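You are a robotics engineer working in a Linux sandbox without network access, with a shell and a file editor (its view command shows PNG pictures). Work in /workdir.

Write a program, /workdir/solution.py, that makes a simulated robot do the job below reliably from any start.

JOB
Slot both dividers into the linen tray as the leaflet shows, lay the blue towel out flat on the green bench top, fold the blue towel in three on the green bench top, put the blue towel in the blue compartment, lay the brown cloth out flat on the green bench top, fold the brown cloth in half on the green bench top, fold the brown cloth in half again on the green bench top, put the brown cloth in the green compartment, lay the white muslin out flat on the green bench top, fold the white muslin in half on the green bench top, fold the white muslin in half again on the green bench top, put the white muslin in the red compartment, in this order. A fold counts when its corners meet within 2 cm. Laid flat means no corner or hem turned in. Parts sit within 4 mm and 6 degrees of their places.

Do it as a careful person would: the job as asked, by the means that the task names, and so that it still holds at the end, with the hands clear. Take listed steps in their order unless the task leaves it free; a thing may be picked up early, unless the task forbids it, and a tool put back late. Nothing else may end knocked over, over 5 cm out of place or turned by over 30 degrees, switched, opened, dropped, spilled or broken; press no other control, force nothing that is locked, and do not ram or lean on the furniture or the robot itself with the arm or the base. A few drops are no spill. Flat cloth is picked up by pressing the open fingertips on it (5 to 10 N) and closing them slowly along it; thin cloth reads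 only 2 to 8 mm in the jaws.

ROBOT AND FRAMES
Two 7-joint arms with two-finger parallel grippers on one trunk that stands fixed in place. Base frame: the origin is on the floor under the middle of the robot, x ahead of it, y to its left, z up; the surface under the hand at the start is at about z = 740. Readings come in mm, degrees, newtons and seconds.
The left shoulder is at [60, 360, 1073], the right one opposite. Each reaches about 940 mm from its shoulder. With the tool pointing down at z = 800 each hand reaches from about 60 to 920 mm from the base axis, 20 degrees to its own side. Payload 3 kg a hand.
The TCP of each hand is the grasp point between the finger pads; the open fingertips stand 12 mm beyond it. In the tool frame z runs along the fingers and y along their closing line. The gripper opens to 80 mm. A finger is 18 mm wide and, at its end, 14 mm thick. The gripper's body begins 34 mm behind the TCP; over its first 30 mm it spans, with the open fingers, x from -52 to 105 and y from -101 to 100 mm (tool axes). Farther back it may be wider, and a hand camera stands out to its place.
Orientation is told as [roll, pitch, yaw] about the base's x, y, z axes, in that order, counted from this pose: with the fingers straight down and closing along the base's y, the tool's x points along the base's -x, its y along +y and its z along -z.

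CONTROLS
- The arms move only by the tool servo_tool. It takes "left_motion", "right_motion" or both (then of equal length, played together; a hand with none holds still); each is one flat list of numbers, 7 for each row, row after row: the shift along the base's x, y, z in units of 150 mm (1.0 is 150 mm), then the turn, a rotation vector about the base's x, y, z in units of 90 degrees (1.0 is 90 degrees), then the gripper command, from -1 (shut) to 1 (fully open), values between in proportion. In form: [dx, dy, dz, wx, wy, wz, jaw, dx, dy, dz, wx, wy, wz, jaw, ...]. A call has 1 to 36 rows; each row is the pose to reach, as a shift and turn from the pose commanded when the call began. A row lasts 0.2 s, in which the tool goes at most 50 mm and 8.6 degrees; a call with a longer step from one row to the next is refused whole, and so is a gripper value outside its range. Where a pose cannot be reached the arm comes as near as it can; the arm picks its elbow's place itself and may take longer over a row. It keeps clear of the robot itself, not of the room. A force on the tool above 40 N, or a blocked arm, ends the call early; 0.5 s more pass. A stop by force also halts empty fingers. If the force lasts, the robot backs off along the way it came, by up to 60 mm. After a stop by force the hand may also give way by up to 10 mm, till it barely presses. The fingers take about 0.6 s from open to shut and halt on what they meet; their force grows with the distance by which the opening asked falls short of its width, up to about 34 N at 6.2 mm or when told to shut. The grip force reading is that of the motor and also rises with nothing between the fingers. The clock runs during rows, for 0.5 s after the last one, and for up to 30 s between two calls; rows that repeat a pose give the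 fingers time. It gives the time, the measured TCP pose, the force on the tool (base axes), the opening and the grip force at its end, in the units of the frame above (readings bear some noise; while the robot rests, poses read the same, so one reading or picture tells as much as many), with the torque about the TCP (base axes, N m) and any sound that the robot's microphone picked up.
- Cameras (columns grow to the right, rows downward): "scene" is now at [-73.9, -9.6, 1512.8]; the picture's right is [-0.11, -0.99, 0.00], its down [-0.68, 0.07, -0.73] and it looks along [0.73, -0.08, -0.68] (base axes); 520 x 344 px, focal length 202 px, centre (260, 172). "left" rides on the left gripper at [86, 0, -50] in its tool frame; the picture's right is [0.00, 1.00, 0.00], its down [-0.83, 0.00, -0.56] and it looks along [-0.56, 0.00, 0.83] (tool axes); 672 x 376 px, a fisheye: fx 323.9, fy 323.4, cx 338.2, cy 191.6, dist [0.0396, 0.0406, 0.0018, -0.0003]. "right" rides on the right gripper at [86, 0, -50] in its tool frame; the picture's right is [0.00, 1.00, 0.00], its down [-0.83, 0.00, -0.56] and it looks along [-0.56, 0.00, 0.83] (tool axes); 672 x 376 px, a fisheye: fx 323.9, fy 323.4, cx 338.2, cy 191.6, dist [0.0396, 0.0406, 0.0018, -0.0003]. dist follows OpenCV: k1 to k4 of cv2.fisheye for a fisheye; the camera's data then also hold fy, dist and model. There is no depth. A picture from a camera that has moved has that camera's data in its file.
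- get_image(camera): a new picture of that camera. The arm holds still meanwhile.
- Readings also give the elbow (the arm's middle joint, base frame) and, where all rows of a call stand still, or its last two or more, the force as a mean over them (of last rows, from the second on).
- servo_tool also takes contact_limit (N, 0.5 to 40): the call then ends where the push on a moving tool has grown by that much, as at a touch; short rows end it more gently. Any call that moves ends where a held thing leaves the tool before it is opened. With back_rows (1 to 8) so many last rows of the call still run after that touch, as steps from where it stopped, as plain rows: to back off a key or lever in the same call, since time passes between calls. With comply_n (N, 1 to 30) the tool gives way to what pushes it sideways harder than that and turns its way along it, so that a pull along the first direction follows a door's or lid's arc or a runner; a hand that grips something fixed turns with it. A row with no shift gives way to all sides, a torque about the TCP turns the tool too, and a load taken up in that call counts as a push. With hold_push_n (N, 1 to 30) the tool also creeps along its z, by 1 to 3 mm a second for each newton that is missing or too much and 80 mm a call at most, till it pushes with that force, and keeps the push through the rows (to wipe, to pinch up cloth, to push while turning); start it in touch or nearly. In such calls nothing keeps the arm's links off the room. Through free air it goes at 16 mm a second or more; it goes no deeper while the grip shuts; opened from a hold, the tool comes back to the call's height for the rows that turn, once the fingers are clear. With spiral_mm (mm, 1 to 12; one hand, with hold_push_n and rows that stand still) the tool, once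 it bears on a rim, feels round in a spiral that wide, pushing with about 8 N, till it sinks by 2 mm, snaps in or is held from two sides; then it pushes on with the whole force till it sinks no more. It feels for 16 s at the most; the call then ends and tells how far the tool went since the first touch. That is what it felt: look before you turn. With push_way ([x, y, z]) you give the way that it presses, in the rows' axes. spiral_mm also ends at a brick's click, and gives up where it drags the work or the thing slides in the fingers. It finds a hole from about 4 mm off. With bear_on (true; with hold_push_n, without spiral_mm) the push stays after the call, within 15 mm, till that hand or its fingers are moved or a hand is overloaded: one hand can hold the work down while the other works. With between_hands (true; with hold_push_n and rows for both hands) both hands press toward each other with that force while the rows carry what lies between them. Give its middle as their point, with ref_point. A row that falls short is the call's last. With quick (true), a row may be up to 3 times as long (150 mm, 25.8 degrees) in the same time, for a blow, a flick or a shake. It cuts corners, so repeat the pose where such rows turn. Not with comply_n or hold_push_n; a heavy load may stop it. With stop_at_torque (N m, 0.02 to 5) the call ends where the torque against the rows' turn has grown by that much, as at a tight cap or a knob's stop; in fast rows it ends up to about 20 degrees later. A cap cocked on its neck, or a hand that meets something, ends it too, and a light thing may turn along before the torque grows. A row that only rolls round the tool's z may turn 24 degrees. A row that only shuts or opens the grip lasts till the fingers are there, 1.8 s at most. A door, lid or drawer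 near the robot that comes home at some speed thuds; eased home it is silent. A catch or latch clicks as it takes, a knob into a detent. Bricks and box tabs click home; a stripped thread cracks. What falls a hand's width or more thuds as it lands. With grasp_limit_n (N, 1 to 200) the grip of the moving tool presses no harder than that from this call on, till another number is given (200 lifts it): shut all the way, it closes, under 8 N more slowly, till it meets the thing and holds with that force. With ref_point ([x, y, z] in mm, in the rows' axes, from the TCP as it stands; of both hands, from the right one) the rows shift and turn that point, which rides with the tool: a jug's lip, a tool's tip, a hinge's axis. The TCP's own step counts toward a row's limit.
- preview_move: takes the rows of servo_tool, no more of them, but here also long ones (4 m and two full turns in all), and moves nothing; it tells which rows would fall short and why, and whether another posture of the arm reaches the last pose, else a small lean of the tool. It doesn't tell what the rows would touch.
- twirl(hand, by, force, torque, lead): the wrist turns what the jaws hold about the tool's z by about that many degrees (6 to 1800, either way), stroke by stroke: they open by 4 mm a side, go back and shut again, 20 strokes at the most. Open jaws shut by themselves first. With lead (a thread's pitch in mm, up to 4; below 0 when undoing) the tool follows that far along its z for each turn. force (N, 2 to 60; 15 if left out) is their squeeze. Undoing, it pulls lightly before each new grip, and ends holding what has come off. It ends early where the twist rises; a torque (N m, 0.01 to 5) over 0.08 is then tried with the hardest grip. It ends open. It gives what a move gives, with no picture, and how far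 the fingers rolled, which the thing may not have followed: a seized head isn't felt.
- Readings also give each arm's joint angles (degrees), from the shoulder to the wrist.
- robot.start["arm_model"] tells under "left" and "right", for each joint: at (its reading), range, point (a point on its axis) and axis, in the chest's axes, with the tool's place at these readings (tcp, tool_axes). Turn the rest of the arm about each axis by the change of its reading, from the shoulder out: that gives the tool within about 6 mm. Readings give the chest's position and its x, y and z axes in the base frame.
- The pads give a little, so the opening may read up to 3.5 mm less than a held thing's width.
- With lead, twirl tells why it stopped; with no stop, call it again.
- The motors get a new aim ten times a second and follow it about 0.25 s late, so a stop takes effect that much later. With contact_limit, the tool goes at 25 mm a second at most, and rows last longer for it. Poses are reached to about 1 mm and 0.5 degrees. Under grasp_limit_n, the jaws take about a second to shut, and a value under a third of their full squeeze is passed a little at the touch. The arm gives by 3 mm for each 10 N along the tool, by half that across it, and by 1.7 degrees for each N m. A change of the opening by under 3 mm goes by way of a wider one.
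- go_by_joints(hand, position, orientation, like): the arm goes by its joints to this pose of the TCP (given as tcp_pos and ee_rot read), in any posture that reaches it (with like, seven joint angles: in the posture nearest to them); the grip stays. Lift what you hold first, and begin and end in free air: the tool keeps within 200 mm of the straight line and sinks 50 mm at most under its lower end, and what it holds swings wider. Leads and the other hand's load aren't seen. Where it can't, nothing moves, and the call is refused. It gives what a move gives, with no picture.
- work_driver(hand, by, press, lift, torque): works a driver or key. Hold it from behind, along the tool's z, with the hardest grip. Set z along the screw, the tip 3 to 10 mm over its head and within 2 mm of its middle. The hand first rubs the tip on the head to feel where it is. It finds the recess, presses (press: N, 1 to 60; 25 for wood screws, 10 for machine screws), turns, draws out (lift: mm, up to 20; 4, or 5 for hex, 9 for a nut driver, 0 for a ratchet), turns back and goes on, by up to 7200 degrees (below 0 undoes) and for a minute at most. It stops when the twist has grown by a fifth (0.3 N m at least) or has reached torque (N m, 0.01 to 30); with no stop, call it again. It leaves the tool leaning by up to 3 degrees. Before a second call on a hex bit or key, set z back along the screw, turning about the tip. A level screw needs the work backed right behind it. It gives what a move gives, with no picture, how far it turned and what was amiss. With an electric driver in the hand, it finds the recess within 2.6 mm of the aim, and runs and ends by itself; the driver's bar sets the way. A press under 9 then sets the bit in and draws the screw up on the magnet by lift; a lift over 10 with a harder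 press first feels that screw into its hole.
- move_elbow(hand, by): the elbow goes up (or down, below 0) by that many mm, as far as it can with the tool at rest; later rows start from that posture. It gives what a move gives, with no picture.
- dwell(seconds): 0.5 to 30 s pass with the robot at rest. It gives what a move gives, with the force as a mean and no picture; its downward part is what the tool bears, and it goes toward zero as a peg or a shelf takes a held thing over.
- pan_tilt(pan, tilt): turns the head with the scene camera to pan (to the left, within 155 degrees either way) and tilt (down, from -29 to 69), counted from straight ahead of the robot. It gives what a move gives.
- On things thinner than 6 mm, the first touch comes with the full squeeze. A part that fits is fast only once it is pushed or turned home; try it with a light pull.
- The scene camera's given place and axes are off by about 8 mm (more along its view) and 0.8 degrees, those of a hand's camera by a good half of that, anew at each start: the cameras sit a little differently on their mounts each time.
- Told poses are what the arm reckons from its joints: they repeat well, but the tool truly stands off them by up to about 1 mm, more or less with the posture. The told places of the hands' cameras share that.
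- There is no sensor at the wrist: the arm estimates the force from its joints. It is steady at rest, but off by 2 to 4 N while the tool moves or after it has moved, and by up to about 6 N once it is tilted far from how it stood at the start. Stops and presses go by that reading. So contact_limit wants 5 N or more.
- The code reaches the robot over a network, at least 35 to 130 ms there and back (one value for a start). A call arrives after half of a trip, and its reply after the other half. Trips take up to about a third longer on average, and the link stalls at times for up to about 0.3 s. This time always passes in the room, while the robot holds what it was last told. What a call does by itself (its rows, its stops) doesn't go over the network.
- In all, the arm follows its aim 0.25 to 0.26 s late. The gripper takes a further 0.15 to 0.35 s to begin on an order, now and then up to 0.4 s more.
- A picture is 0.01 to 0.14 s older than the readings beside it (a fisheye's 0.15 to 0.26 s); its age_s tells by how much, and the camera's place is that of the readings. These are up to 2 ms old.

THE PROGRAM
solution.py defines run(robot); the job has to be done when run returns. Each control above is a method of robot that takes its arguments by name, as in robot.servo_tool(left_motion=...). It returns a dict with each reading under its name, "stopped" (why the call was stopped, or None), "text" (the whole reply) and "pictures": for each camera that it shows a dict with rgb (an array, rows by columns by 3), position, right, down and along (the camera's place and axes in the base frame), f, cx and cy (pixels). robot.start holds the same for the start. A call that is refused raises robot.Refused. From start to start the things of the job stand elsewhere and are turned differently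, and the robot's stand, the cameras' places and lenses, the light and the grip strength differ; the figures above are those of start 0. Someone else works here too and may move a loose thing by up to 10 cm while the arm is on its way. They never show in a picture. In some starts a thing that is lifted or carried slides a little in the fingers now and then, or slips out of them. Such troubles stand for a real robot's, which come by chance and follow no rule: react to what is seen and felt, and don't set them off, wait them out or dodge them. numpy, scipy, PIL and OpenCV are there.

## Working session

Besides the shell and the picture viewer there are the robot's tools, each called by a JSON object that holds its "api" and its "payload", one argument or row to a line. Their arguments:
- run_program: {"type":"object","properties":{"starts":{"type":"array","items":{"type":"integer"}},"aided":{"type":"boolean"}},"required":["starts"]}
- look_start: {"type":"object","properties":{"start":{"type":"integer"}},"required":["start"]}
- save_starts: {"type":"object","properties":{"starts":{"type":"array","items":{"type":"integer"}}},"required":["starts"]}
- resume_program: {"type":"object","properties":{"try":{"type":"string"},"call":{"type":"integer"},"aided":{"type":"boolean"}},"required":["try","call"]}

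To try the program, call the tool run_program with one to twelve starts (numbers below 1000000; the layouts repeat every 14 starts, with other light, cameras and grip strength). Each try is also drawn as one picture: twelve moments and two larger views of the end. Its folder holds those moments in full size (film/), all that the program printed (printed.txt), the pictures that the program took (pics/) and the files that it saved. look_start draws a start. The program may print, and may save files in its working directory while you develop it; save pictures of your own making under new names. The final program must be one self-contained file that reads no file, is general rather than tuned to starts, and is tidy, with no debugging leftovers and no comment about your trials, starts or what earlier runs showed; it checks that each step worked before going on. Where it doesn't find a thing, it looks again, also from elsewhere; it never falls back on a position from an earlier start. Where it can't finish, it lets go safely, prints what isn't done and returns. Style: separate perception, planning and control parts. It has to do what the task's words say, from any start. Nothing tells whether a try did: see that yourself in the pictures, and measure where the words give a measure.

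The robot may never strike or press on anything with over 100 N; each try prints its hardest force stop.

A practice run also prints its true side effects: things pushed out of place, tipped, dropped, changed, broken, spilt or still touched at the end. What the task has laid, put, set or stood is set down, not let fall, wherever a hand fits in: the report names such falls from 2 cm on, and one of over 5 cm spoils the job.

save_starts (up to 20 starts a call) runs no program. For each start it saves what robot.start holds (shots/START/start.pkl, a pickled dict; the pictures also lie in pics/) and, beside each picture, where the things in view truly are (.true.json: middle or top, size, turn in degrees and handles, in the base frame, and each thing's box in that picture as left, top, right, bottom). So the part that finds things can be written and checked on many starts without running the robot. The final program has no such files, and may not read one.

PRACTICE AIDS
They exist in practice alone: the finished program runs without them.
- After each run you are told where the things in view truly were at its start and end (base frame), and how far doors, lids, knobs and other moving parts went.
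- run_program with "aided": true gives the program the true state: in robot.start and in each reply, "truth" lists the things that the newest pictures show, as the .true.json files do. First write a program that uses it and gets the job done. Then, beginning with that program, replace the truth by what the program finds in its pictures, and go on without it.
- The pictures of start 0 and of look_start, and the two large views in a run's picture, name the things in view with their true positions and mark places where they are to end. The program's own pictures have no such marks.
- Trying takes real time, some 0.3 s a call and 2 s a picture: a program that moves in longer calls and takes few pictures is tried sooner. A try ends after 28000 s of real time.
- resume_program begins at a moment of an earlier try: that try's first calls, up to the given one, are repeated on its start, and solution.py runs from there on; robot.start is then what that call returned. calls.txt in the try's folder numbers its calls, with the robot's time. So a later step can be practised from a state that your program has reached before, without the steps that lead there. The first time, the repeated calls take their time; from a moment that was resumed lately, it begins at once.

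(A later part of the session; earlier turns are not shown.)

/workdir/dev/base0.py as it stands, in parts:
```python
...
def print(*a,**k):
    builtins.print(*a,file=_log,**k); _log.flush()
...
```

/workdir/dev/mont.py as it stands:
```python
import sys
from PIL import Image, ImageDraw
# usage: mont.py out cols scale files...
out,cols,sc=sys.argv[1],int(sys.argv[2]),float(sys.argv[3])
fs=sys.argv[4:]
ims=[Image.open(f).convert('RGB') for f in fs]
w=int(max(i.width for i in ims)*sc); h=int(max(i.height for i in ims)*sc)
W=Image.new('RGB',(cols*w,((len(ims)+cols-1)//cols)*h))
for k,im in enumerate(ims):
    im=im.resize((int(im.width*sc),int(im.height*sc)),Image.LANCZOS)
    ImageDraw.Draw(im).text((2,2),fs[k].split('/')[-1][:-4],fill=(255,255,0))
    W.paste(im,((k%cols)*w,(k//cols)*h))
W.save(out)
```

{"api": "run_program", "payload": {
  "starts": [0,1,3,8,12,13],
  "aided": true
}}

```text
start 0: the program ran to its end; ended at 23 s after 95 calls; force stops 0; side effects: none; picture: runs/008_start0/film.png
truly, at the start (base frame, mm): long divider middle [783.0, -336.0, 761.0], turned -92.0 degrees; short divider middle [917.0, -207.0, 761.0], turned 4.0 degrees; blue towel middle [682.0, -182.0, 758.0], its own corners [[754.0, -91.0, 752.0], [655.0, -137.0, 741.0], [665.0, -208.0, 794.0], [711.0, -249.0, 741.0]], 24% lying open; green bench top top [913.0, -195.0, 740.0], turned -90.0 degrees; blue compartment top [756.0, -666.0, 746.0], turned -90.0 degrees; brown cloth middle [751.0, 73.0, 757.0], its own corners [[823.0, 69.0, 741.0], [734.0, 164.0, 767.0], [641.0, 83.0, 741.0], [829.0, -28.0, 741.0]], 35% lying open; green compartment top [847.0, -483.0, 746.0], turned -90.0 degrees; white muslin middle [728.0, 319.0, 756.0], its own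 corners [[786.0, 326.0, 741.0], [716.0, 360.0, 741.0], [587.0, 330.0, 741.0], [787.0, 220.0, 741.0]], 38% lying open; red compartment top [664.0, -483.0, 746.0], turned -90.0 degrees; linen tray middle [756.0, -575.0, 760.0], turned -90.0 degrees; gift box left front ear middle [623.0, -359.0, 581.0], turned to -0.0 degrees (shut 90.0, open 0.0); gift box left side middle [623.0, -257.0, 581.0], turned to 0.0 degrees (shut 90.0, open 0.0)
truly, at the end (base frame, mm): long divider middle [783.0, -336.0, 761.0], turned -92.0 degrees; short divider middle [917.0, -207.0, 761.0], turned 4.0 degrees; blue towel middle [682.0, -182.0, 758.0], its own corners [[754.0, -91.0, 752.0], [655.0, -137.0, 741.0], [665.0, -208.0, 794.0], [711.0, -249.0, 741.0]], 24% lying open; green bench top top [913.0, -195.0, 740.0], turned -90.0 degrees; blue compartment top [756.0, -666.0, 746.0], turned -90.0 degrees; brown cloth middle [751.0, 73.0, 757.0], its own corners [[823.0, 69.0, 741.0], [734.0, 164.0, 767.0], [641.0, 83.0, 741.0], [829.0, -28.0, 741.0]], 35% lying open; green compartment top [847.0, -483.0, 746.0], turned -90.0 degrees; white muslin middle [728.0, 319.0, 756.0], its own corners [[786.0, 326.0, 741.0], [716.0, 360.0, 741.0], [587.0, 330.0, 741.0], [787.0, 220.0, 741.0]], 38% lying open; red compartment top [664.0, -483.0, 746.0], turned -90.0 degrees; linen tray middle [756.0, -575.0, 760.0], turned -90.0 degrees; gift box left side middle [623.0, -257.0, 581.0], turned to 0.0 degrees (shut 90.0, open 0.0); gift box left front ear middle [623.0, -359.0, 581.0], turned to -0.0 degrees (shut 90.0, open 0.0); gift box left back ear middle [624.0, -155.0, 581.0], turned to 0.0 degrees (shut 90.0, open 0.0); tray leaflet middle [1095.0, -350.0, 873.0], turned -93.0 degrees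; gift box left lid wing middle [634.0, -54.0, 581.0], turned to 0.0 degrees (shut 90.0, open 0.0)
truly, parts that move: gift box left front ear turns from 90 (shut) to 0 (open) degrees: -0 at the start, -0 to -0 on the way, -0 at the end; gift box left side turns from 90 (shut) to 0 (open) degrees: 0 at the start, 0 to 0 on the way, 0 at the end; gift box left lid wing turns from 90 (shut) to 0 (open) degrees: 0 at the start, 0 to 0 on the way, 0 at the end; gift box left back ear turns from 90 (shut) to 0 (open) degrees: 0 at the start, 0 to 0 on the way, 0 at the end

start 1: the program ran to its end; ended at 22 s after 23 calls; force stops 0; side effects: none; picture: runs/008_start1/film.png
truly, at the start (base frame, mm): long divider middle [767.0, -244.0, 761.0], turned -93.0 degrees; short divider middle [872.0, -72.0, 761.0], turned -10.0 degrees; blue towel middle [721.0, -78.0, 759.0], its own corners [[780.0, 25.0, 743.0], [694.0, -36.0, 741.0], [650.0, -92.0, 775.0], [830.0, -178.0, 741.0]], 29% lying open; blue compartment top [756.0, -566.0, 746.0], turned -90.0 degrees; brown cloth middle [740.0, 169.0, 757.0], its own corners [[821.0, 200.0, 741.0], [735.0, 267.0, 767.0], [635.0, 155.0, 741.0], [835.0, 87.0, 742.0]], 38% lying open; green compartment top [847.0, -383.0, 746.0], turned -90.0 degrees; white muslin middle [725.0, 428.0, 755.0], its own corners [[781.0, 446.0, 741.0], [722.0, 487.0, 752.0], [581.0, 422.0, 741.0], [795.0, 344.0, 741.0]], 37% lying open; red compartment top [664.0, -383.0, 746.0], turned -90.0 degrees; linen tray middle [756.0, -475.0, 760.0], turned -90.0 degrees; gift box left front ear middle [623.0, -259.0, 581.0], turned to -0.0 degrees (shut 90.0, open 0.0); gift box left lid wing middle [634.0, 46.0, 581.0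], turned to 0.0 degrees (shut 90.0, open 0.0); gift box left side middle [623.0, -157.0, 581.0], turned to 0.0 degrees (shut 90.0, open 0.0)
truly, at the end (base frame, mm): long divider middle [767.0, -244.0, 761.0], turned -93.0 degrees; short divider middle [872.0, -72.0, 761.0], turned -10.0 degrees; blue towel middle [721.0, -78.0, 759.0], its own corners [[780.0, 25.0, 743.0], [694.0, -36.0, 741.0], [650.0, -92.0, 775.0], [830.0, -178.0, 741.0]], 29% lying open; green bench top top [913.0, -95.0, 740.0], turned -90.0 degrees; blue compartment top [756.0, -566.0, 746.0], turned -90.0 degrees; brown cloth middle [740.0, 169.0, 757.0], its own corners [[821.0, 200.0, 741.0], [735.0, 267.0, 767.0], [635.0, 155.0, 741.0], [835.0, 87.0, 742.0]], 38% lying open; green compartment top [847.0, -383.0, 746.0], turned -90.0 degrees; white muslin middle [725.0, 428.0, 755.0], its own corners [[781.0, 446.0, 741.0], [722.0, 487.0, 752.0], [581.0, 422.0, 741.0], [795.0, 344.0, 741.0]], 37% lying open; red compartment top [664.0, -383.0, 746.0], turned -90.0 degrees; linen tray middle [756.0, -475.0, 760.0], turned -90.0 degrees; gift box left front ear middle [623.0, -259.0, 581.0], turned to -0.0 degrees (shut 90.0, open 0.0); gift box left side middle [623.0, -157.0, 581.0], turned to 0.0 degrees (shut 90.0, open 0.0); gift box left back ear middle [624.0, -55.0, 581.0], turned to 0.0 degrees (shut 90.0, open 0.0); tray leaflet middle [1113.0, -192.0, 873.0], turned -76.0 degrees
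truly, parts that move: gift box left front ear turns from 90 (shut) to 0 (open) degrees: -0 at the start, -0 to -0 on the way, -0 at the end; gift box left lid wing turns from 90 (shut) to 0 (open) degrees: 0 at the start, 0 to 0 on the way, 0 at the end; gift box left side turns from 90 (shut) to 0 (open) degrees: 0 at the start, 0 to 0 on the way, 0 at the end; gift box left back ear turns from 90 (shut) to 0 (open) degrees: 0 at the start, 0 to 0 on the way, 0 at the end

start 3: the program ran to its end; ended at 28 s after 95 calls; force stops 0; side effects: none; picture: runs/008_start3/film.png
truly, at the start (base frame, mm): long divider middle [763.0, -334.0, 761.0], turned -87.0 degrees; short divider middle [890.0, -216.0, 761.0], turned 27.0 degrees; blue towel middle [686.0, -165.0, 759.0], its own corners [[763.0, -83.0, 742.0], [663.0, -123.0, 741.0], [628.0, -143.0, 768.0], [775.0, -251.0, 741.0]], 24% lying open; green bench top top [913.0, -195.0, 740.0], turned -90.0 degrees; blue compartment top [756.0, -666.0, 746.0], turned -90.0 degrees; brown cloth middle [796.0, 91.0, 755.0], its own corners [[876.0, 143.0, 741.0], [755.0, 180.0, 768.0], [690.0, 69.0, 741.0], [893.0, -3.0, 742.0]], 38% lying open; green compartment top [847.0, -483.0, 746.0], turned -90.0 degrees; white muslin middle [714.0, 287.0, 755.0], its own corners [[792.0, 309.0, 741.0], [724.0, 347.0, 749.0], [572.0, 301.0, 741.0], [772.0, 172.0, 741.0]], 40% lying open; red compartment top [664.0, -483.0, 746.0], turned -90.0 degrees; linen tray middle [756.0, -575.0, 760.0], turned -90.0 degrees
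truly, at the end (base frame, mm): long divider middle [763.0, -334.0, 761.0], turned -87.0 degrees; short divider middle [890.0, -216.0, 761.0], turned 27.0 degrees; blue towel middle [686.0, -165.0, 759.0], its own corners [[763.0, -83.0, 742.0], [663.0, -123.0, 741.0], [628.0, -143.0, 768.0], [775.0, -251.0, 741.0]], 24% lying open; green bench top top [913.0, -195.0, 740.0], turned -90.0 degrees; blue compartment top [756.0, -666.0, 746.0], turned -90.0 degrees; brown cloth middle [796.0, 91.0, 755.0], its own corners [[876.0, 143.0, 741.0], [755.0, 180.0, 768.0], [690.0, 69.0, 741.0], [893.0, -3.0, 742.0]], 38% lying open; green compartment top [847.0, -483.0, 746.0], turned -90.0 degrees; white muslin middle [714.0, 287.0, 755.0], its own corners [[792.0, 309.0, 741.0], [724.0, 347.0, 749.0], [572.0, 301.0, 741.0], [772.0, 172.0, 741.0]], 40% lying open; red compartment top [664.0, -483.0, 746.0], turned -90.0 degrees; linen tray middle [756.0, -575.0, 760.0], turned -90.0 degrees; gift box left side middle [623.0, -257.0, 581.0], turned to 0.0 degrees (shut 90.0, open 0.0); gift box left front ear middle [623.0, -359.0, 581.0], turned to -0.0 degrees (shut 90.0, open 0.0); gift box left back ear middle [624.0, -155.0, 581.0], turned to 0.0 degrees (shut 90.0, open 0.0); gift box left lid wing middle [634.0, -54.0, 581.0], turned to 0.0 degrees (shut 90.0, open 0.0); tray leaflet middle [1139.0, -297.0, 873.0], turned -79.0 degrees
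truly, parts that move: gift box left front ear turns from 90 (shut) to 0 (open) degrees: -0 at the start, -0 to -0 on the way, -0 at the end; gift box left side turns from 90 (shut) to 0 (open) degrees: 0 at the start, 0 to 0 on the way, 0 at the end; gift box left lid wing turns from 90 (shut) to 0 (open) degrees: 0 at the start, 0 to 0 on the way, 0 at the end; gift box left back ear turns from 90 (shut) to 0 (open) degrees: 0 at the start, 0 to 0 on the way, 0 at the end

start 8: the program ran to its end; ended at 22 s after 23 calls; force stops 0; side effects: none; picture: runs/008_start8/film.png
truly, at the start (base frame, mm): long divider middle [761.0, -332.0, 761.0], turned -88.0 degrees; short divider middle [917.0, -175.0, 761.0], turned 28.0 degrees; blue towel middle [694.0, -177.0, 758.0], its own corners [[747.0, -75.0, 741.0], [673.0, -130.0, 741.0], [632.0, -197.0, 789.0], [798.0, -273.0, 741.0]], 28% lying open; green bench top top [913.0, -195.0, 740.0], turned -90.0 degrees; blue compartment top [756.0, -666.0, 746.0], turned -90.0 degrees; brown cloth middle [776.0, 62.0, 757.0], its own corners [[840.0, 96.0, 741.0], [747.0, 164.0, 768.0], [677.0, 61.0, 745.0], [831.0, -22.0, 741.0]], 34% lying open; green compartment top [847.0, -483.0, 746.0], turned -90.0 degrees; white muslin middle [748.0, 314.0, 758.0], its own corners [[812.0, 323.0, 741.0], [754.0, 369.0, 742.0], [640.0, 316.0, 742.0], [814.0, 223.0, 741.0]], 30% lying open; red compartment top [664.0, -483.0, 746.0], turned -90.0 degrees
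truly, at the end (base frame, mm): long divider middle [761.0, -332.0, 761.0], turned -88.0 degrees; short divider middle [917.0, -175.0, 761.0], turned 28.0 degrees; blue towel middle [694.0, -177.0, 758.0], its own corners [[747.0, -75.0, 741.0], [673.0, -130.0, 741.0], [632.0, -197.0, 789.0], [798.0, -273.0, 741.0]], 28% lying open; green bench top top [913.0, -195.0, 740.0], turned -90.0 degrees; blue compartment top [756.0, -666.0, 746.0], turned -90.0 degrees; brown cloth middle [776.0, 62.0, 757.0], its own corners [[840.0, 96.0, 741.0], [747.0, 164.0, 768.0], [677.0, 61.0, 745.0], [831.0, -22.0, 741.0]], 34% lying open; green compartment top [847.0, -483.0, 746.0], turned -90.0 degrees; white muslin middle [748.0, 314.0, 758.0], its own corners [[812.0, 323.0, 741.0], [754.0, 369.0, 742.0], [640.0, 316.0, 742.0], [814.0, 223.0, 741.0]], 30% lying open; red compartment top [664.0, -483.0, 746.0], turned -90.0 degrees; linen tray middle [756.0, -575.0, 760.0], turned -90.0 degrees; gift box left side middle [623.0, -257.0, 581.0], turned to 0.0 degrees (shut 90.0, open 0.0); gift box left front ear middle [623.0, -359.0, 581.0], turned to -0.0 degrees (shut 90.0, open 0.0); gift box left back ear middle [624.0, -155.0, 581.0], turned to 0.0 degrees (shut 90.0, open 0.0); gift box left lid wing middle [634.0, -54.0, 581.0], turned to 0.0 degrees (shut 90.0, open 0.0); tray leaflet middle [1127.0, -320.0, 873.0], turned -89.0 degrees
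truly, parts that move: gift box left front ear turns from 90 (shut) to 0 (open) degrees: -0 at the start, -0 to -0 on the way, -0 at the end; gift box left side turns from 90 (shut) to 0 (open) degrees: 0 at the start, 0 to 0 on the way, 0 at the end; gift box left lid wing turns from 90 (shut) to 0 (open) degrees: 0 at the start, 0 to 0 on the way, 0 at the end; gift box left back ear turns from 90 (shut) to 0 (open) degrees: 0 at the start, 0 to 0 on the way, 0 at the end

start 12: the program ran to its end; ended at 21 s after 23 calls; force stops 0; side effects: none; picture: runs/008_start12/film.png
truly, at the start (base frame, mm): long divider middle [807.0, -381.0, 761.0], turned -91.0 degrees; short divider middle [849.0, -270.0, 761.0], turned -26.0 degrees; blue towel middle [694.0, -227.0, 758.0], its own corners [[747.0, -125.0, 741.0], [673.0, -180.0, 741.0], [632.0, -247.0, 789.0], [798.0, -323.0, 741.0]], 28% lying open; blue compartment top [756.0, -716.0, 746.0], turned -90.0 degrees; brown cloth middle [752.0, 8.0, 756.0], its own corners [[818.0, 45.0, 741.0], [727.0, 67.0, 776.0], [666.0, 28.0, 746.0], [854.0, -69.0, 741.0]], 33% lying open; green compartment top [847.0, -533.0, 746.0], turned -90.0 degrees; white muslin middle [714.0, 237.0, 755.0], its own corners [[792.0, 259.0, 741.0], [724.0, 297.0, 749.0], [572.0, 251.0, 741.0], [772.0, 122.0, 741.0]], 40% lying open; red compartment top [664.0, -533.0, 746.0], turned -90.0 degrees
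truly, at the end (base frame, mm): long divider middle [807.0, -381.0, 761.0], turned -91.0 degrees; short divider middle [849.0, -270.0, 761.0], turned -26.0 degrees; blue towel middle [694.0, -227.0, 758.0], its own corners [[747.0, -125.0, 741.0], [673.0, -180.0, 741.0], [632.0, -247.0, 789.0], [798.0, -323.0, 741.0]], 28% lying open; green bench top top [913.0, -245.0, 740.0], turned -90.0 degrees; blue compartment top [756.0, -716.0, 746.0], turned -90.0 degrees; brown cloth middle [752.0, 8.0, 756.0], its own corners [[818.0, 45.0, 741.0], [727.0, 67.0, 776.0], [666.0, 28.0, 746.0], [854.0, -69.0, 741.0]], 33% lying open; green compartment top [847.0, -533.0, 746.0], turned -90.0 degrees; white muslin middle [714.0, 237.0, 755.0], its own corners [[792.0, 259.0, 741.0], [724.0, 297.0, 749.0], [572.0, 251.0, 741.0], [772.0, 122.0, 741.0]], 40% lying open; red compartment top [664.0, -533.0, 746.0], turned -90.0 degrees; gift box left side middle [623.0, -307.0, 581.0], turned to 0.0 degrees (shut 90.0, open 0.0); gift box left back ear middle [624.0, -205.0, 581.0], turned to 0.0 degrees (shut 90.0, open 0.0); gift box left front ear middle [623.0, -409.0, 581.0], turned to -0.0 degrees (shut 90.0, open 0.0); linen tray middle [756.0, -625.0, 760.0], turned -90.0 degrees; gift box left lid wing middle [634.0, -104.0, 581.0], turned to 0.0 degrees (shut 90.0, open 0.0); tray leaflet middle [1140.0, -335.0, 873.0], turned -102.0 degrees
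truly, parts that move: gift box left front ear turns from 90 (shut) to 0 (open) degrees: -0 at the start, -0 to -0 on the way, -0 at the end; gift box left side turns from 90 (shut) to 0 (open) degrees: 0 at the start, 0 to 0 on the way, 0 at the end; gift box left lid wing turns from 90 (shut) to 0 (open) degrees: 0 at the start, 0 to 0 on the way, 0 at the end; gift box left back ear turns from 90 (shut) to 0 (open) degrees: 0 at the start, 0 to 0 on the way, 0 at the end

start 13: the program ran to its end; ended at 30 s after 95 calls; force stops 0; side effects: none; picture: runs/008_start13/film.png
truly, at the start (base frame, mm): long divider middle [759.0, -340.0, 761.0], turned -85.0 degrees; short divider middle [911.0, -213.0, 761.0], turned -35.0 degrees; blue towel middle [726.0, -179.0, 758.0], its own corners [[792.0, -81.0, 741.0], [708.0, -140.0, 741.0], [675.0, -220.0, 782.0], [823.0, -264.0, 741.0]], 27% lying open; green bench top top [913.0, -195.0, 740.0], turned -90.0 degrees; blue compartment top [756.0, -666.0, 746.0], turned -90.0 degrees; brown cloth middle [828.0, 57.0, 759.0], its own corners [[885.0, 78.0, 741.0], [799.0, 153.0, 768.0], [730.0, 59.0, 741.0], [874.0, -14.0, 742.0]], 31% lying open; green compartment top [847.0, -483.0, 746.0], turned -90.0 degrees; white muslin middle [729.0, 310.0, 756.0], its own corners [[788.0, 328.0, 741.0], [724.0, 387.0, 741.0], [583.0, 308.0, 742.0], [798.0, 219.0, 741.0]], 38% lying open; red compartment top [664.0, -483.0, 746.0], turned -90.0 degrees; linen tray middle [756.0, -575.0, 760.0], turned -90.0 degrees
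truly, at the end (base frame, mm): long divider middle [759.0, -340.0, 761.0], turned -85.0 degrees; short divider middle [911.0, -213.0, 761.0], turned -35.0 degrees; blue towel middle [726.0, -179.0, 758.0], its own corners [[792.0, -81.0, 741.0], [708.0, -140.0, 741.0], [675.0, -220.0, 782.0], [823.0, -264.0, 741.0]], 27% lying open; green bench top top [913.0, -195.0, 740.0], turned -90.0 degrees; blue compartment top [756.0, -666.0, 746.0], turned -90.0 degrees; brown cloth middle [828.0, 57.0, 759.0], its own corners [[885.0, 78.0, 741.0], [799.0, 153.0, 768.0], [730.0, 59.0, 741.0], [874.0, -14.0, 742.0]], 31% lying open; green compartment top [847.0, -483.0, 746.0], turned -90.0 degrees; white muslin middle [729.0, 310.0, 756.0], its own corners [[788.0, 328.0, 741.0], [724.0, 387.0, 741.0], [583.0, 308.0, 742.0], [798.0, 219.0, 741.0]], 38% lying open; red compartment top [664.0, -483.0, 746.0], turned -90.0 degrees; linen tray middle [756.0, -575.0, 760.0], turned -90.0 degrees; gift box left side middle [623.0, -257.0, 581.0], turned to 0.0 degrees (shut 90.0, open 0.0); gift box left front ear middle [623.0, -359.0, 581.0], turned to -0.0 degrees (shut 90.0, open 0.0); gift box left back ear middle [624.0, -155.0, 581.0], turned to 0.0 degrees (shut 90.0, open 0.0); gift box left lid wing middle [634.0, -54.0, 581.0], turned to 0.0 degrees (shut 90.0, open 0.0); tray leaflet middle [1117.0, -285.0, 873.0], turned -79.0 degrees
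truly, parts that move: gift box left front ear turns from 90 (shut) to 0 (open) degrees: -0 at the start, -0 to -0 on the way, -0 at the end; gift box left side turns from 90 (shut) to 0 (open) degrees: 0 at the start, 0 to 0 on the way, 0 at the end; gift box left lid wing turns from 90 (shut) to 0 (open) degrees: 0 at the start, 0 to 0 on the way, 0 at the end; gift box left back ear turns from 90 (shut) to 0 (open) degrees: 0 at the start, 0 to 0 on the way, 0 at the end
```

```bash
cd /workdir; cut -c1-400 runs/008_start0/log.txt; python3 dev/mont.py v/a.png 3 0.7 $(ls runs/008_start1/pics/*.png | grep -v 000_)
```

```text
 t 1.7 wall 2.5 stop None | l [671.6, 200.2, 1130.7] [0.0, 14.0, 0.0] F[0.9, -0.7, -0.3] w80.0 g0.0 | r [671.3, -400.2, 1130.7] [-0.2, 14.0, -0.1] F[-1.7, -1.9, -0.7] w80.0 g0.0
 t 3.9 wall 3.7 stop None | l [655.3, 215.6, 1000.4] [-0.1, -0.1, -80.1] F[0.6, 0.6, 0.4] w80.0 g0.1 | r [715.0, -415.0, 979.9] [0.0, 0.2, -79.8] F[0.1, -0.7, -1.6] w80.0 g0.0
 t 6.2 wall 3.4 stop None | l [654.9, -85.8, 1050.0] [-0.1, 0.0, -49.8] F[0.5, -0.2, 0.6] w80.0 g0.1 | r [713.3, -574.7, 1012.9] [0.1, 12.1, 0.0] F[-0.1, -1.8, -0.1] w80.0 g0.0
 t 8.4 wall 3.2 stop None | l [616.7, 199.8, 918.9] [0.1, 25.1, 0.0] F[2.0, -2.4, 0.7] w80.0 g0.1 | r [740.2, -659.4, 982.5] [0.0, 5.2, 90.0] F[-1.5, -2.5, -0.1] w80.0 g0.0
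 t 10.8 wall 4.5 stop None | l [624.9, 204.9, 1000.3] [0.1, -0.3, 100.1] F[-0.3, -0.6, 0.0] w80.0 g0.1 | r [725.5, -476.8, 1010.3] [0.2, 0.0, 150.1] F[-0.8, -1.7, -0.6] w80.0 g0.0
 t 13.9 wall 4.9 stop None | l [708.8, 149.8, 1148.4] [-0.1, 16.2, 0.0] F[0.4, 0.0, 1.0] w80.0 g0.0 | r [709.0, -149.7, 1148.3] [0.0, 16.0, 0.1] F[-0.8, -1.3, -0.6] w80.0 g0.1
 t 16.0 wall 3.9 stop None | l [708.6, 150.1, 1148.5] [-0.1, 16.2, 0.1] F[0.0, -0.7, 0.1] w80.0 g0.1 | r [775.9, -335.6, 886.0] [-0.1, 10.3, 0.2] F[0.2, -1.1, -0.9] w80.0 g0.0
 t 17.9 wall 3.1 stop None | l [708.7, 149.8, 1148.3] [-0.1, 16.2, 0.1] F[1.4, 0.3, -0.2] w80.0 g0.2 | r [849.0, -224.4, 880.6] [-0.2, 1.8, 0.0] F[-0.5, -0.1, 0.1] w80.0 g0.0
{'stopped': None, 'text': 'right hand would fall short: row 1 (row 1: the arm is stretched; short by 33.0 mm and 0.0 degrees; no clear posture reaches the last pose from here)', 'right hand would fall short': 'row 1 (row 1: the arm is stretched; short by 33.0 mm and 0.0 degrees; no clear posture reaches the last pose from here)', 'truth': [{'name': 'long divider', 'centre': [783.0, -336.0, 761.0],
0 0 0 801.875
0 15 0 849.6875
{'stopped': None, 'text': 'every row is in reach', 'every row is in reach': '', 'truth': [{'name': 'long divider', 'centre': [783.0, -336.0, 761.0], 'size': [22.0, 354.0, 42.0], 'yaw': -92.0, 'tilt': 0, 'foot_top_z': [740.0, 782.0]}, {'name': 'short divider', 'centre': [917.0, -207.0, 761.0], 'size': [10.0, 171.0, 42.0], 'yaw': 4.0, 'tilt': 0, 'foot_top_z': [740.0, 782.0]}, {'name': 'blue towel', 
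0 25 0 872.1875
0 35 0 889.0625
{'stopped': None, 'text': 'every row is in reach', 'every row is in reach': '', 'truth': [{'name': 'long divider', 'centre': [783.0, -336.0, 761.0], 'size': [22.0, 354.0, 42.0], 'yaw': -92.0, 'tilt': 0, 'foot_top_z': [740.0, 782.0]}, {'name': 'short divider', 'centre': [917.0, -207.0, 761.0], 'size': [10.0, 171.0, 42.0], 'yaw': 4.0, 'tilt': 0, 'foot_top_z': [740.0, 782.0]}, {'name': 'blue towel', 
0 25 1 872.1875
0 35 1 886.25
15 0 0 801.875
15 15 0 849.6875
15 25 0 872.1875
15 35 0 889.0625
15 25 1 872.1875
15 35 1 886.25
```

View /workdir/v/a.png

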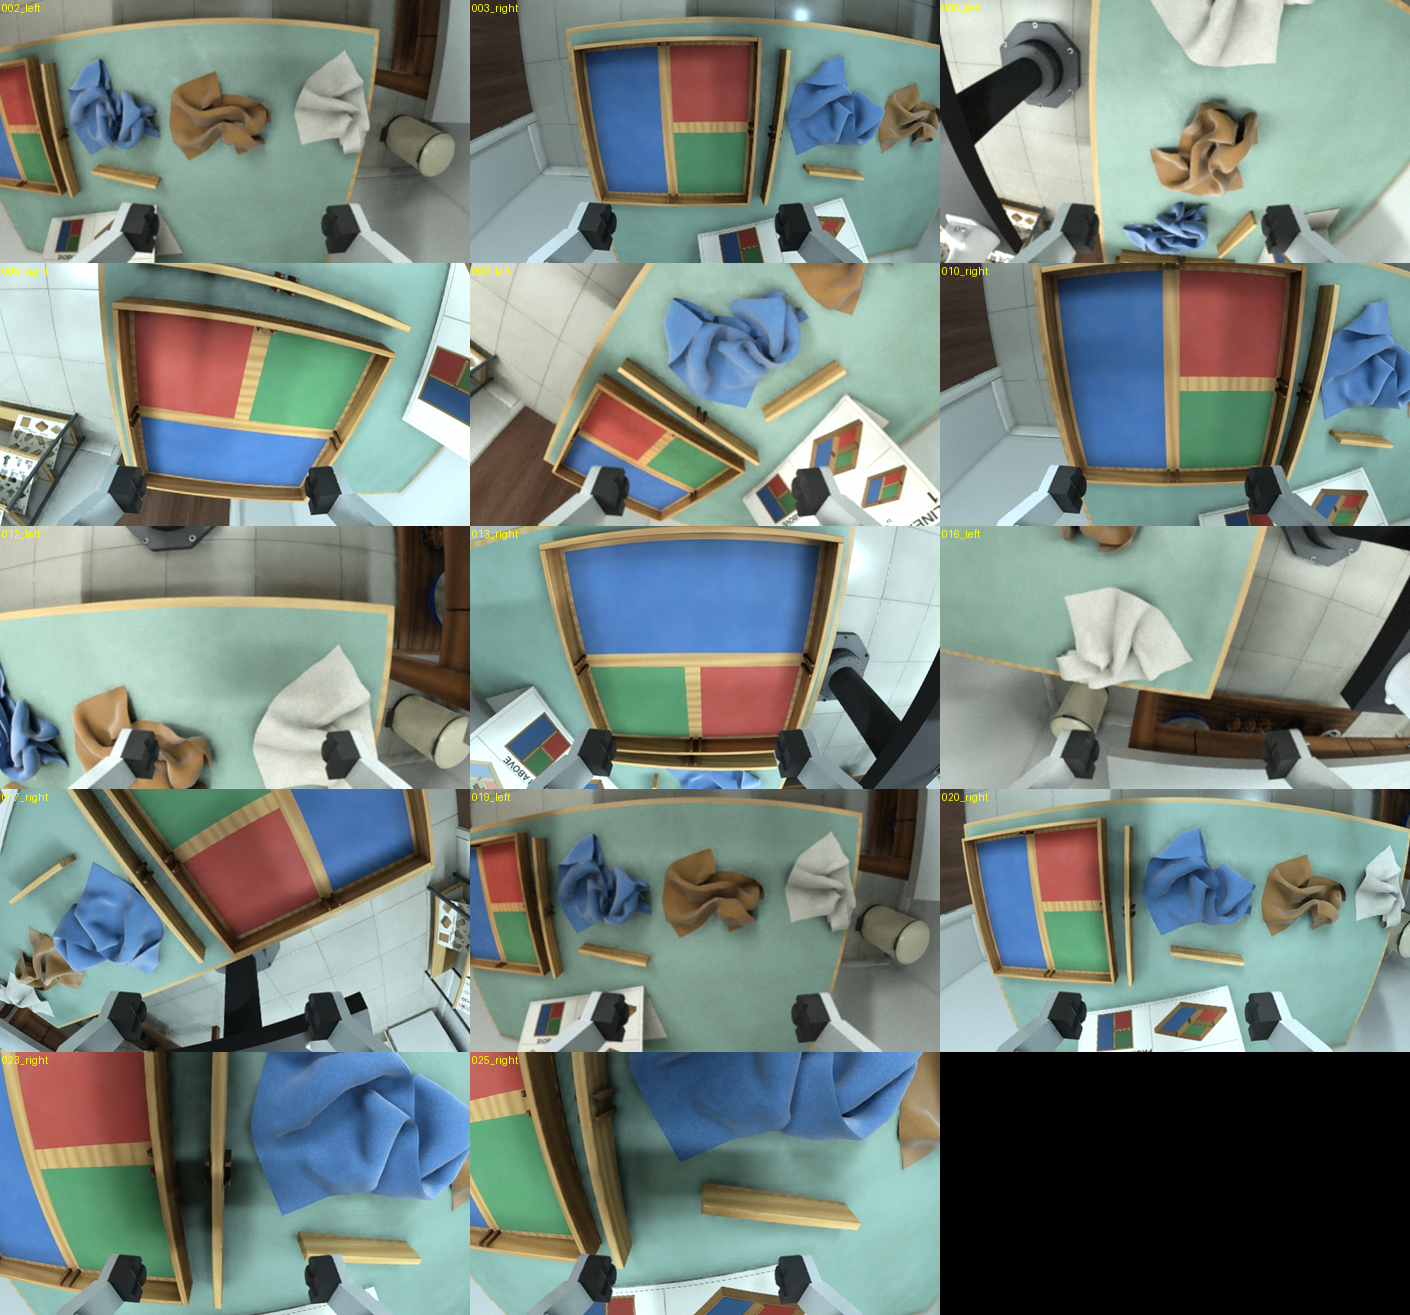

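```bash
cd /workdir
cat > dev/p0_head.py <<'EOF'
"""Fit the dividers into the linen tray, then spread, fold and stow three cloths.

Lengths are in mm, angles in degrees, forces in N; places are in the robot's base frame.
The file has four parts: geometry, perception, planning and control. The job follows them.
"""
import itertools
from dataclasses import dataclass

import cv2
import numpy as np
from scipy import ndimage
from scipy.optimize import least_squares
from scipy.spatial.transform import Rotation

HANDS = ("left", "right")

# The robot
SHOULDER = {"left": np.array([60.0, 360.0, 1073.0]), "right": np.array([60.0, -360.0, 1073.0])}
WRIST_REACH = 714.0
WRIST_BEHIND_TCP, WRIST_ASIDE = 207.0, 88.0
FINGERTIP = 12.0
CAMERA_IN_TOOL = np.array([86.0, 0.0, -50.0])
FULLY_OPEN = 80.0
NOMINAL_BENCH_Z = 740.0

# The tray and its dividers
TRAY_HALF, TRAY_INNER_HALF = 186.0, 178.0
TRAY_FLOOR, TRAY_HEIGHT = 6.0, 40.0
PATCH_NEAR, PATCH_FAR = 9.0, 174.0
COMPARTMENT_MIDDLE = 91.5
DIVIDER_THICKNESS, DIVIDER_HEIGHT = 10.0, 42.0
BENCH_TRIM = 14.0
EOF
cat > dev/p1_geom.py <<'EOF'


# ----------------------------------------------------------------------------------------------
# Geometry
# ----------------------------------------------------------------------------------------------

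UP = np.array([0.0, 0.0, 1.0])
FINGERS_DOWN = np.diag([-1.0, 1.0, -1.0])


def unit(v):
    v = np.asarray(v, float)
    return v / max(np.linalg.norm(v), 1e-9)


def heading(degrees):
    return np.array([np.cos(np.radians(degrees)), np.sin(np.radians(degrees))])


def bearing(v):
    return float(np.degrees(np.arctan2(v[1], v[0])))


def left_of(v):
    return np.array([-v[1], v[0]])


def wrap(angle, period=360.0):
    return (angle + period / 2) % period - period / 2


def dist(a, b):
    return float(np.linalg.norm(np.asarray(a, float) - np.asarray(b, float)))


def at_height(xy, z):
    xy = np.asarray(xy, float)
    return np.concatenate([xy[..., :2], np.full(xy.shape[:-1] + (1,), z)], axis=-1)


def rotation(vector_degrees):
    return Rotation.from_rotvec(np.asarray(vector_degrees, float), degrees=True).as_matrix()


@dataclass
class Frame:
    """A place and a turn in the plane of the bench."""
    origin: np.ndarray
    yaw: float

    def world(self, local):
        local, x = np.asarray(local, float), heading(self.yaw)
        return self.origin + local[..., :1] * x + local[..., 1:2] * left_of(x)

    def local(self, world):
        x = heading(self.yaw)
        return (np.asarray(world, float)[..., :2] - self.origin) @ np.array([x, left_of(x)]).T
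EOF
cat > dev/p2a_view.py <<'EOF'


# ----------------------------------------------------------------------------------------------
# Perception
# ----------------------------------------------------------------------------------------------

class View:
    """One picture with its camera. `mount` holds the measured error of the camera's mount."""

    def __init__(self, picture, mount=None, opening=None):
        self.picture = picture
        self.mount = np.zeros(6) if mount is None else mount
        self.told_axes = Rotation.from_matrix(
            np.array([picture[k] for k in ("right", "down", "along")], float).T).as_matrix()
        self.rgb = np.asarray(picture["rgb"], np.float32)
        self.free = self._outside_fingers(opening)
        self.bench_chroma = self._bench_chroma()

    @property
    def position(self):
        return self.picture["position"] + self.told_axes @ self.mount[:3]

    @property
    def axes(self):
        return self.told_axes @ rotation(self.mount[3:])

    def _pixels(self, in_camera):
        p = self.picture
        radius = np.maximum(np.hypot(in_camera[..., 0], in_camera[..., 1]), 1e-9)
        angle = np.minimum(np.arctan2(radius, in_camera[..., 2]), 1.5)
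        if p.get("model") == "fisheye":
            bent = angle * np.polyval(list(p["dist"])[::-1] + [1.0], angle ** 2)
        else:
            bent = np.tan(angle)
        focal = np.array([p["f"], p.get("fy", p["f"])])
        return in_camera[..., :2] * (bent / radius)[..., None] * focal + [p["cx"], p["cy"]]

    def project(self, points):
        return self._pixels((points - self.position) @ self.axes)

    def _outside_fingers(self, opening):
        free = np.ones(self.rgb.shape[:2], np.uint8)
        if opening is not None:
            camera_axes = np.array([[0, 1, 0], [-0.83, 0, -0.56], [-0.56, 0, 0.83]]).T
            for side in (-1, 1):
                box = [(x, side * (opening / 2 + y), z) for x in (-16, 16)
                       for y, z in ((-8, 16), (22, 16), (42, -36), (-8, -36))]
                outline = self._pixels((np.array(box) - CAMERA_IN_TOOL) @ camera_axes)
                cv2.fillConvexPoly(free, cv2.convexHull(outline.astype(np.int32)), 0)
        free[[0, -1], :] = free[:, [0, -1]] = 0
        return free

    def _bench_chroma(self):
        """The commonest grey-green of the picture, against which other colours are told."""
        u, v = chroma(cv2.blur(self.rgb, (5, 5))[::3, ::3]).reshape(-1, 2).T
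        count, us, vs = np.histogram2d(u, v, bins=(30, 25), range=((-0.7, -0.1), (-0.3, 0.2)))
        if count.sum() < 300:
            return np.array([-0.27, -0.07])
        i, j = np.unravel_index(np.argmax(ndimage.gaussian_filter(count, 1.5)), count.shape)
        return np.array([us[i] + 0.01, vs[j] + 0.01])

    def sample(self, points):
        """Colours at a 2-D array of world points, and which of the points the picture shows."""
        x, y = np.moveaxis(self.project(points).astype(np.float32), -1, 0)
        return (cv2.remap(self.rgb, x, y, cv2.INTER_LINEAR),
                cv2.remap(self.free, x, y, cv2.INTER_NEAREST) > 0)


def chroma(rgb):
    """Log ratios red/green and blue/green: much the same in light and in shade."""
    log = np.log(rgb + 4.0)
    return np.stack([log[..., 0] - log[..., 1], log[..., 2] - log[..., 1]], axis=-1)
EOF
cat > dev/off.py <<'EOF'
import json,glob,os,pickle,sys,time
from PIL import Image
def load(*parts):
    for p in parts: exec(compile(open(f'/workdir/dev/{p}.py').read(),p,'exec'),globals())
def pic(path):
    d=json.load(open(path[:-4]+'.json')); import numpy as np
    d={k:(np.array(v) if isinstance(v,list) else v) for k,v in d.items()}
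    d['rgb']=np.array(Image.open(path).convert('RGB')); return d
def true_start(i):
    T={}
    for c in ['scene','left','right']:
        for t in json.load(open(f'/workdir/shots/{i%14}/pics/000_{c}.true.json'))['things']: T[t['name']]=t
    return T
def save(path,im):
    import numpy as np
    Image.fromarray(np.clip(im,0,255).astype('uint8')).save(path)
EOF
cat > dev/t_col.py <<'EOF'
exec(open('/workdir/dev/off.py').read()); load('p0_head','p1_geom','p2a_view')
np.set_printoptions(precision=2,suppress=True,linewidth=200)
print('bench | rel: blue brown white red green bluepatch wood')
for i in range(14):
    T=true_start(i)
    for cam in ('left','right'):
        v=View(pic(f'shots/{i}/pics/000_{cam}.png'),opening=80)
        out=[]
        pts=[(T[n]['centre'][:2]+[765],25) for n in ('blue towel','brown cloth','white muslin')]+[(T[n+' compartment']['top'],40) for n in ('red','green','blue')]
        pts.append(([700,T['red compartment']['top'][1]-91.5,746],1))
        for p,r in pts:
            g=np.stack(np.meshgrid(np.linspace(-r,r,9),np.linspace(-r,r,9),[0]),-1)[:,:,0]+p
            c,ok=v.sample(g)
            out.append('%5.2f,%5.2f,%3d'%(*(np.median(chroma(c[ok]),0)-v.bench_chroma),np.median(c[ok][:,1])) if ok.mean()>.6 else ' '*15)
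        print(f'{i:2d}',cam[0],v.bench_chroma,' | '.join(out))
EOF
python3 dev/t_col.py
```

```text
bench | rel: blue brown white red green bluepatch wood
 0 l [-0.19 -0.05] -0.21, 0.52, 30 |  0.46,-0.34, 97 |                 |                 | -0.20,-0.28,150 |                 |                
 0 r [-0.17 -0.09] -0.14, 0.39, 87 |  0.44,-0.33, 97 |                 |  0.93,-0.04, 88 |                 | -0.19, 0.45,113 |  0.40,-0.34,162
 1 l [-0.19 -0.09] -0.15, 0.40, 75 |  0.42,-0.29,120 |  0.17, 0.03,215 |                 | -0.25,-0.28,158 |                 |                
 1 r [-0.11  0.01]                 |  0.25,-0.34,124 |                 |  0.74,-0.08,109 | -0.42,-0.31,179 |                 |  0.19,-0.32,228
 2 l [-0.15 -0.09] -0.15, 0.38, 91 |  0.43,-0.36, 91 |                 |  0.91,-0.05, 93 | -0.26,-0.28,155 |                 |                
 2 r [-0.15 -0.07] -0.13, 0.34,114 |                 |  0.14, 0.02,218 |  0.84,-0.05,114 | -0.27,-0.27,186 |                 |  0.69,-0.19,131
 3 l [-0.17 -0.15]                 |  0.45,-0.36, 87 |                 |  0.99,-0.06, 81 | -0.25,-0.26,137 | -0.20, 0.48,108 |  0.46,-0.32,157
 3 r [-0.13 -0.17] -0.24, 0.45, 69 |  0.41,-0.27, 88 |                 |  0.96,-0.05, 76 | -0.28,-0.26,127 | -0.22, 0.49,100 |  0.43,-0.36,140
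 4 l [-0.15 -0.07] -0.25, 0.44, 63 |  0.41,-0.32,103 |  0.14, 0.02,214 |                 | -0.26,-0.28,171 |                 |                
 4 r [-0.17 -0.07] -0.19, 0.41, 85 |  0.43,-0.29, 93 |                 |  0.94,-0.03, 88 | -0.26,-0.27,142 | -0.20, 0.45,113 |  0.41,-0.35,161
 5 l [-0.17 -0.07] -0.14, 0.41, 54 |  0.43,-0.28, 95 |  0.18, 0.03,169 |                 | -0.24,-0.27,137 |                 |                
 5 r [-0.19 -0.09] -0.15, 0.41, 71 |                 |  0.18, 0.05,203 |  0.95,-0.03, 87 |                 |                 |                
 6 l [-0.15 -0.11] -0.12, 0.39, 66 |  0.44,-0.37,105 |  0.17, 0.03,206 |                 | -0.19,-0.29,157 |                 |                
 6 r [-0.11 -0.13] -0.14, 0.40, 76 |  0.46,-0.43, 85 |  0.17, 0.03,173 |  0.96,-0.05, 81 |                 | -0.19, 0.47,107 |  0.41,-0.37,160
 7 l [-0.19 -0.13] -0.14, 0.41, 66 |  0.45,-0.34, 71 |                 |  0.96,-0.06, 77 | -0.26,-0.27,131 |                 |                
 7 r [-0.17 -0.15] -0.23, 0.44, 73 |  0.45,-0.32, 82 |                 |                 |                 | -0.24, 0.48, 79 |  0.47,-0.37,124
 8 l [-0.11 -0.17] -0.15, 0.40, 92 |  0.43,-0.33,108 |  0.17, 0.04,195 |                 | -0.25,-0.27,174 |                 |                
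 8 r [-0.11 -0.17] -0.18, 0.41,108 |  0.42,-0.35,105 |  0.15, 0.05,221 |  0.88,-0.04,103 | -0.27,-0.27,172 |                 |  0.36,-0.33,187
 9 l [-0.17  0.19] -0.04, 0.03, 83 |  0.54,-0.73, 97 |  0.27,-0.32,180 |  1.01,-0.42, 83 | -0.14,-0.64,143 |                 |                
 9 r [-0.11 -0.15] -0.12, 0.36,149 |  0.37,-0.25,145 |                 |  0.84,-0.04,117 | -0.23,-0.26,194 | -0.18, 0.42,153 |  0.25,-0.24,221
10 l [-0.11 -0.19] -0.17, 0.40, 77 |  0.41,-0.34, 91 |  0.14, 0.04,187 |  0.89,-0.06, 90 | -0.27,-0.29,151 |                 |  0.27,-0.01,146
10 r [-0.13 -0.13] -0.19, 0.38,119 |  0.42,-0.39,107 |  0.13, 0.04,234 |  0.84,-0.06,112 |                 | -0.22, 0.42,143 |  0.35,-0.36,189
11 l [-0.11 -0.11] -0.17, 0.41, 86 |  0.43,-0.34, 87 |  0.16, 0.02,170 |  0.94,-0.06, 83 | -0.26,-0.28,137 |                 |                
11 r [-0.13 -0.11] -0.15, 0.40,111 |  0.40,-0.25,108 |                 |  0.92,-0.03, 92 | -0.27,-0.26,151 | -0.21, 0.47,119 |  0.39,-0.33,167
12 l [-0.17 -0.07] -0.16, 0.41, 64 |  0.41,-0.31,101 |                 |                 |  0.07,-0.28,159 |                 |                
12 r [-0.17 -0.05] -0.20, 0.40,106 |  0.41,-0.33,113 |  0.15, 0.02,193 |  0.87,-0.03,108 |                 | -0.22, 0.41,141 |  0.35,-0.31,203
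13 l [-0.17 -0.07]                 |  0.47,-0.38, 70 |                 |  1.03,-0.06, 64 | -0.26,-0.28,113 | -0.21, 0.47, 85 |  0.42,-0.19,114
13 r [-0.13 -0.07] -0.20, 0.41, 85 |  0.43,-0.35, 96 |                 |  0.91,-0.04, 92 | -0.27,-0.28,156 | -0.21, 0.45,119 |  0.37,-0.35,179
```

```bash
cd /workdir && cat > dev/t_col.py <<'EOF'
exec(open('/workdir/dev/off.py').read()); load('p0_head','p1_geom','p2a_view')
np.set_printoptions(precision=2,suppress=True,linewidth=200)
for i in (0,1,3,8):
    for cam in ('left','right'):
        out=[]
        for f in sorted(glob.glob(f'runs/008_start{i}/pics/*_{cam}.png')):
            v=View(pic(f),opening=80)
            g=np.stack(np.meshgrid(np.arange(555,1000,4.),np.arange(-350,350,4.),[740.]),-1)[:,:,0]
            c,ok=v.sample(g); c=c[ok]; ch=chroma(c)
            m=np.array([-0.15,-0.1])
            for r in (0.2,0.12,0.08): 
                s=np.linalg.norm(ch-m,axis=1)<r
                if s.sum()>50: m=np.median(ch[s],0)
            if s.sum()>50: out.append('%5.2f,%5.2f,%3d'%(*m,np.median(c[s,1])))
        print(i,cam[0],' | '.join(out))
ims=[]
for f in ['runs/008_start1/pics/019_left.png','runs/008_start3/pics/'+sorted(os.listdir('runs/008_start3/pics'))[-9][:-5]+'.png']:
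    print(f)
    v=View(pic(f),opening=80); ch=chroma(cv2.GaussianBlur(v.rgb,(0,0),0.8))
    u=np.clip((ch[...,0]+0.3)*255/0.5,0,255); w=np.clip((ch[...,1]+0.35)*255/0.5,0,255)
    ims.append(np.hstack([v.rgb*(0.5+0.5*v.free[...,None]),np.dstack([u,u,u])]))
save('v/a.png',np.vstack(ims))
EOF
python3 dev/t_col.py
```

```text
0 l -0.18,-0.05,157 | -0.18,-0.05,149 | -0.18,-0.05,160 | -0.18,-0.06,152 | -0.18,-0.05,180 | -0.19,-0.05,174 | -0.18,-0.06,138
0 r -0.17,-0.10,145 | -0.18,-0.10,144 | -0.16,-0.10,133 | -0.18,-0.11,114 | -0.16,-0.10,173 | -0.17,-0.10,163 | -0.18,-0.10,158 | -0.17,-0.10,162 | -0.18,-0.10,155
1 l -0.19,-0.09,182 | -0.20,-0.10,160 | -0.18,-0.08,204 | -0.19,-0.09,194 | -0.18,-0.08,211 | -0.20,-0.09,181 | -0.20,-0.10,144
1 r -0.27,-0.03,206 | -0.29,-0.05,158 | -0.27,-0.04,168 | -0.29,-0.05,169 | -0.26,-0.04,194 | -0.27,-0.03,178 | -0.28,-0.04,180 | -0.27,-0.05,185 | -0.28,-0.04,191
3 l -0.17,-0.14,146 | -0.17,-0.14,151 | -0.17,-0.14,147 | -0.17,-0.15,135 | -0.17,-0.13,162 | -0.18,-0.14,143 | -0.17,-0.14,141
3 r -0.15,-0.16,126 | -0.15,-0.16,142 | -0.14,-0.17, 92 | -0.15,-0.17,122 | -0.14,-0.17,136 | -0.14,-0.16,157 | -0.15,-0.16,138 | -0.15,-0.17,124 | -0.15,-0.17,126
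8 l -0.10,-0.16,189 | -0.10,-0.17,183 | -0.09,-0.16,191 | -0.10,-0.17,172 | -0.09,-0.15,204 | -0.11,-0.16,217 | -0.10,-0.17,185
8 r -0.12,-0.16,186 | -0.12,-0.16,193 | -0.11,-0.17,181 | -0.11,-0.16,178 | -0.10,-0.15,211 | -0.11,-0.16,204 | -0.12,-0.17,193 | -0.12,-0.17,175 | -0.12,-0.17,177
runs/008_start1/pics/019_left.png
runs/008_start3/pics/017_righ.pngTraceback (most recent call last):
  File "/workdir/dev/t_col.py", line 19, in <module>
    v=View(pic(f),opening=80); ch=chroma(cv2.GaussianBlur(v.rgb,(0,0),0.8))
           ~~~^^^
  File "<string>", line 6, in pic
FileNotFoundError: [Errno 2] No such file or directory: 'runs/008_start3/pics/017_righ.json'
```

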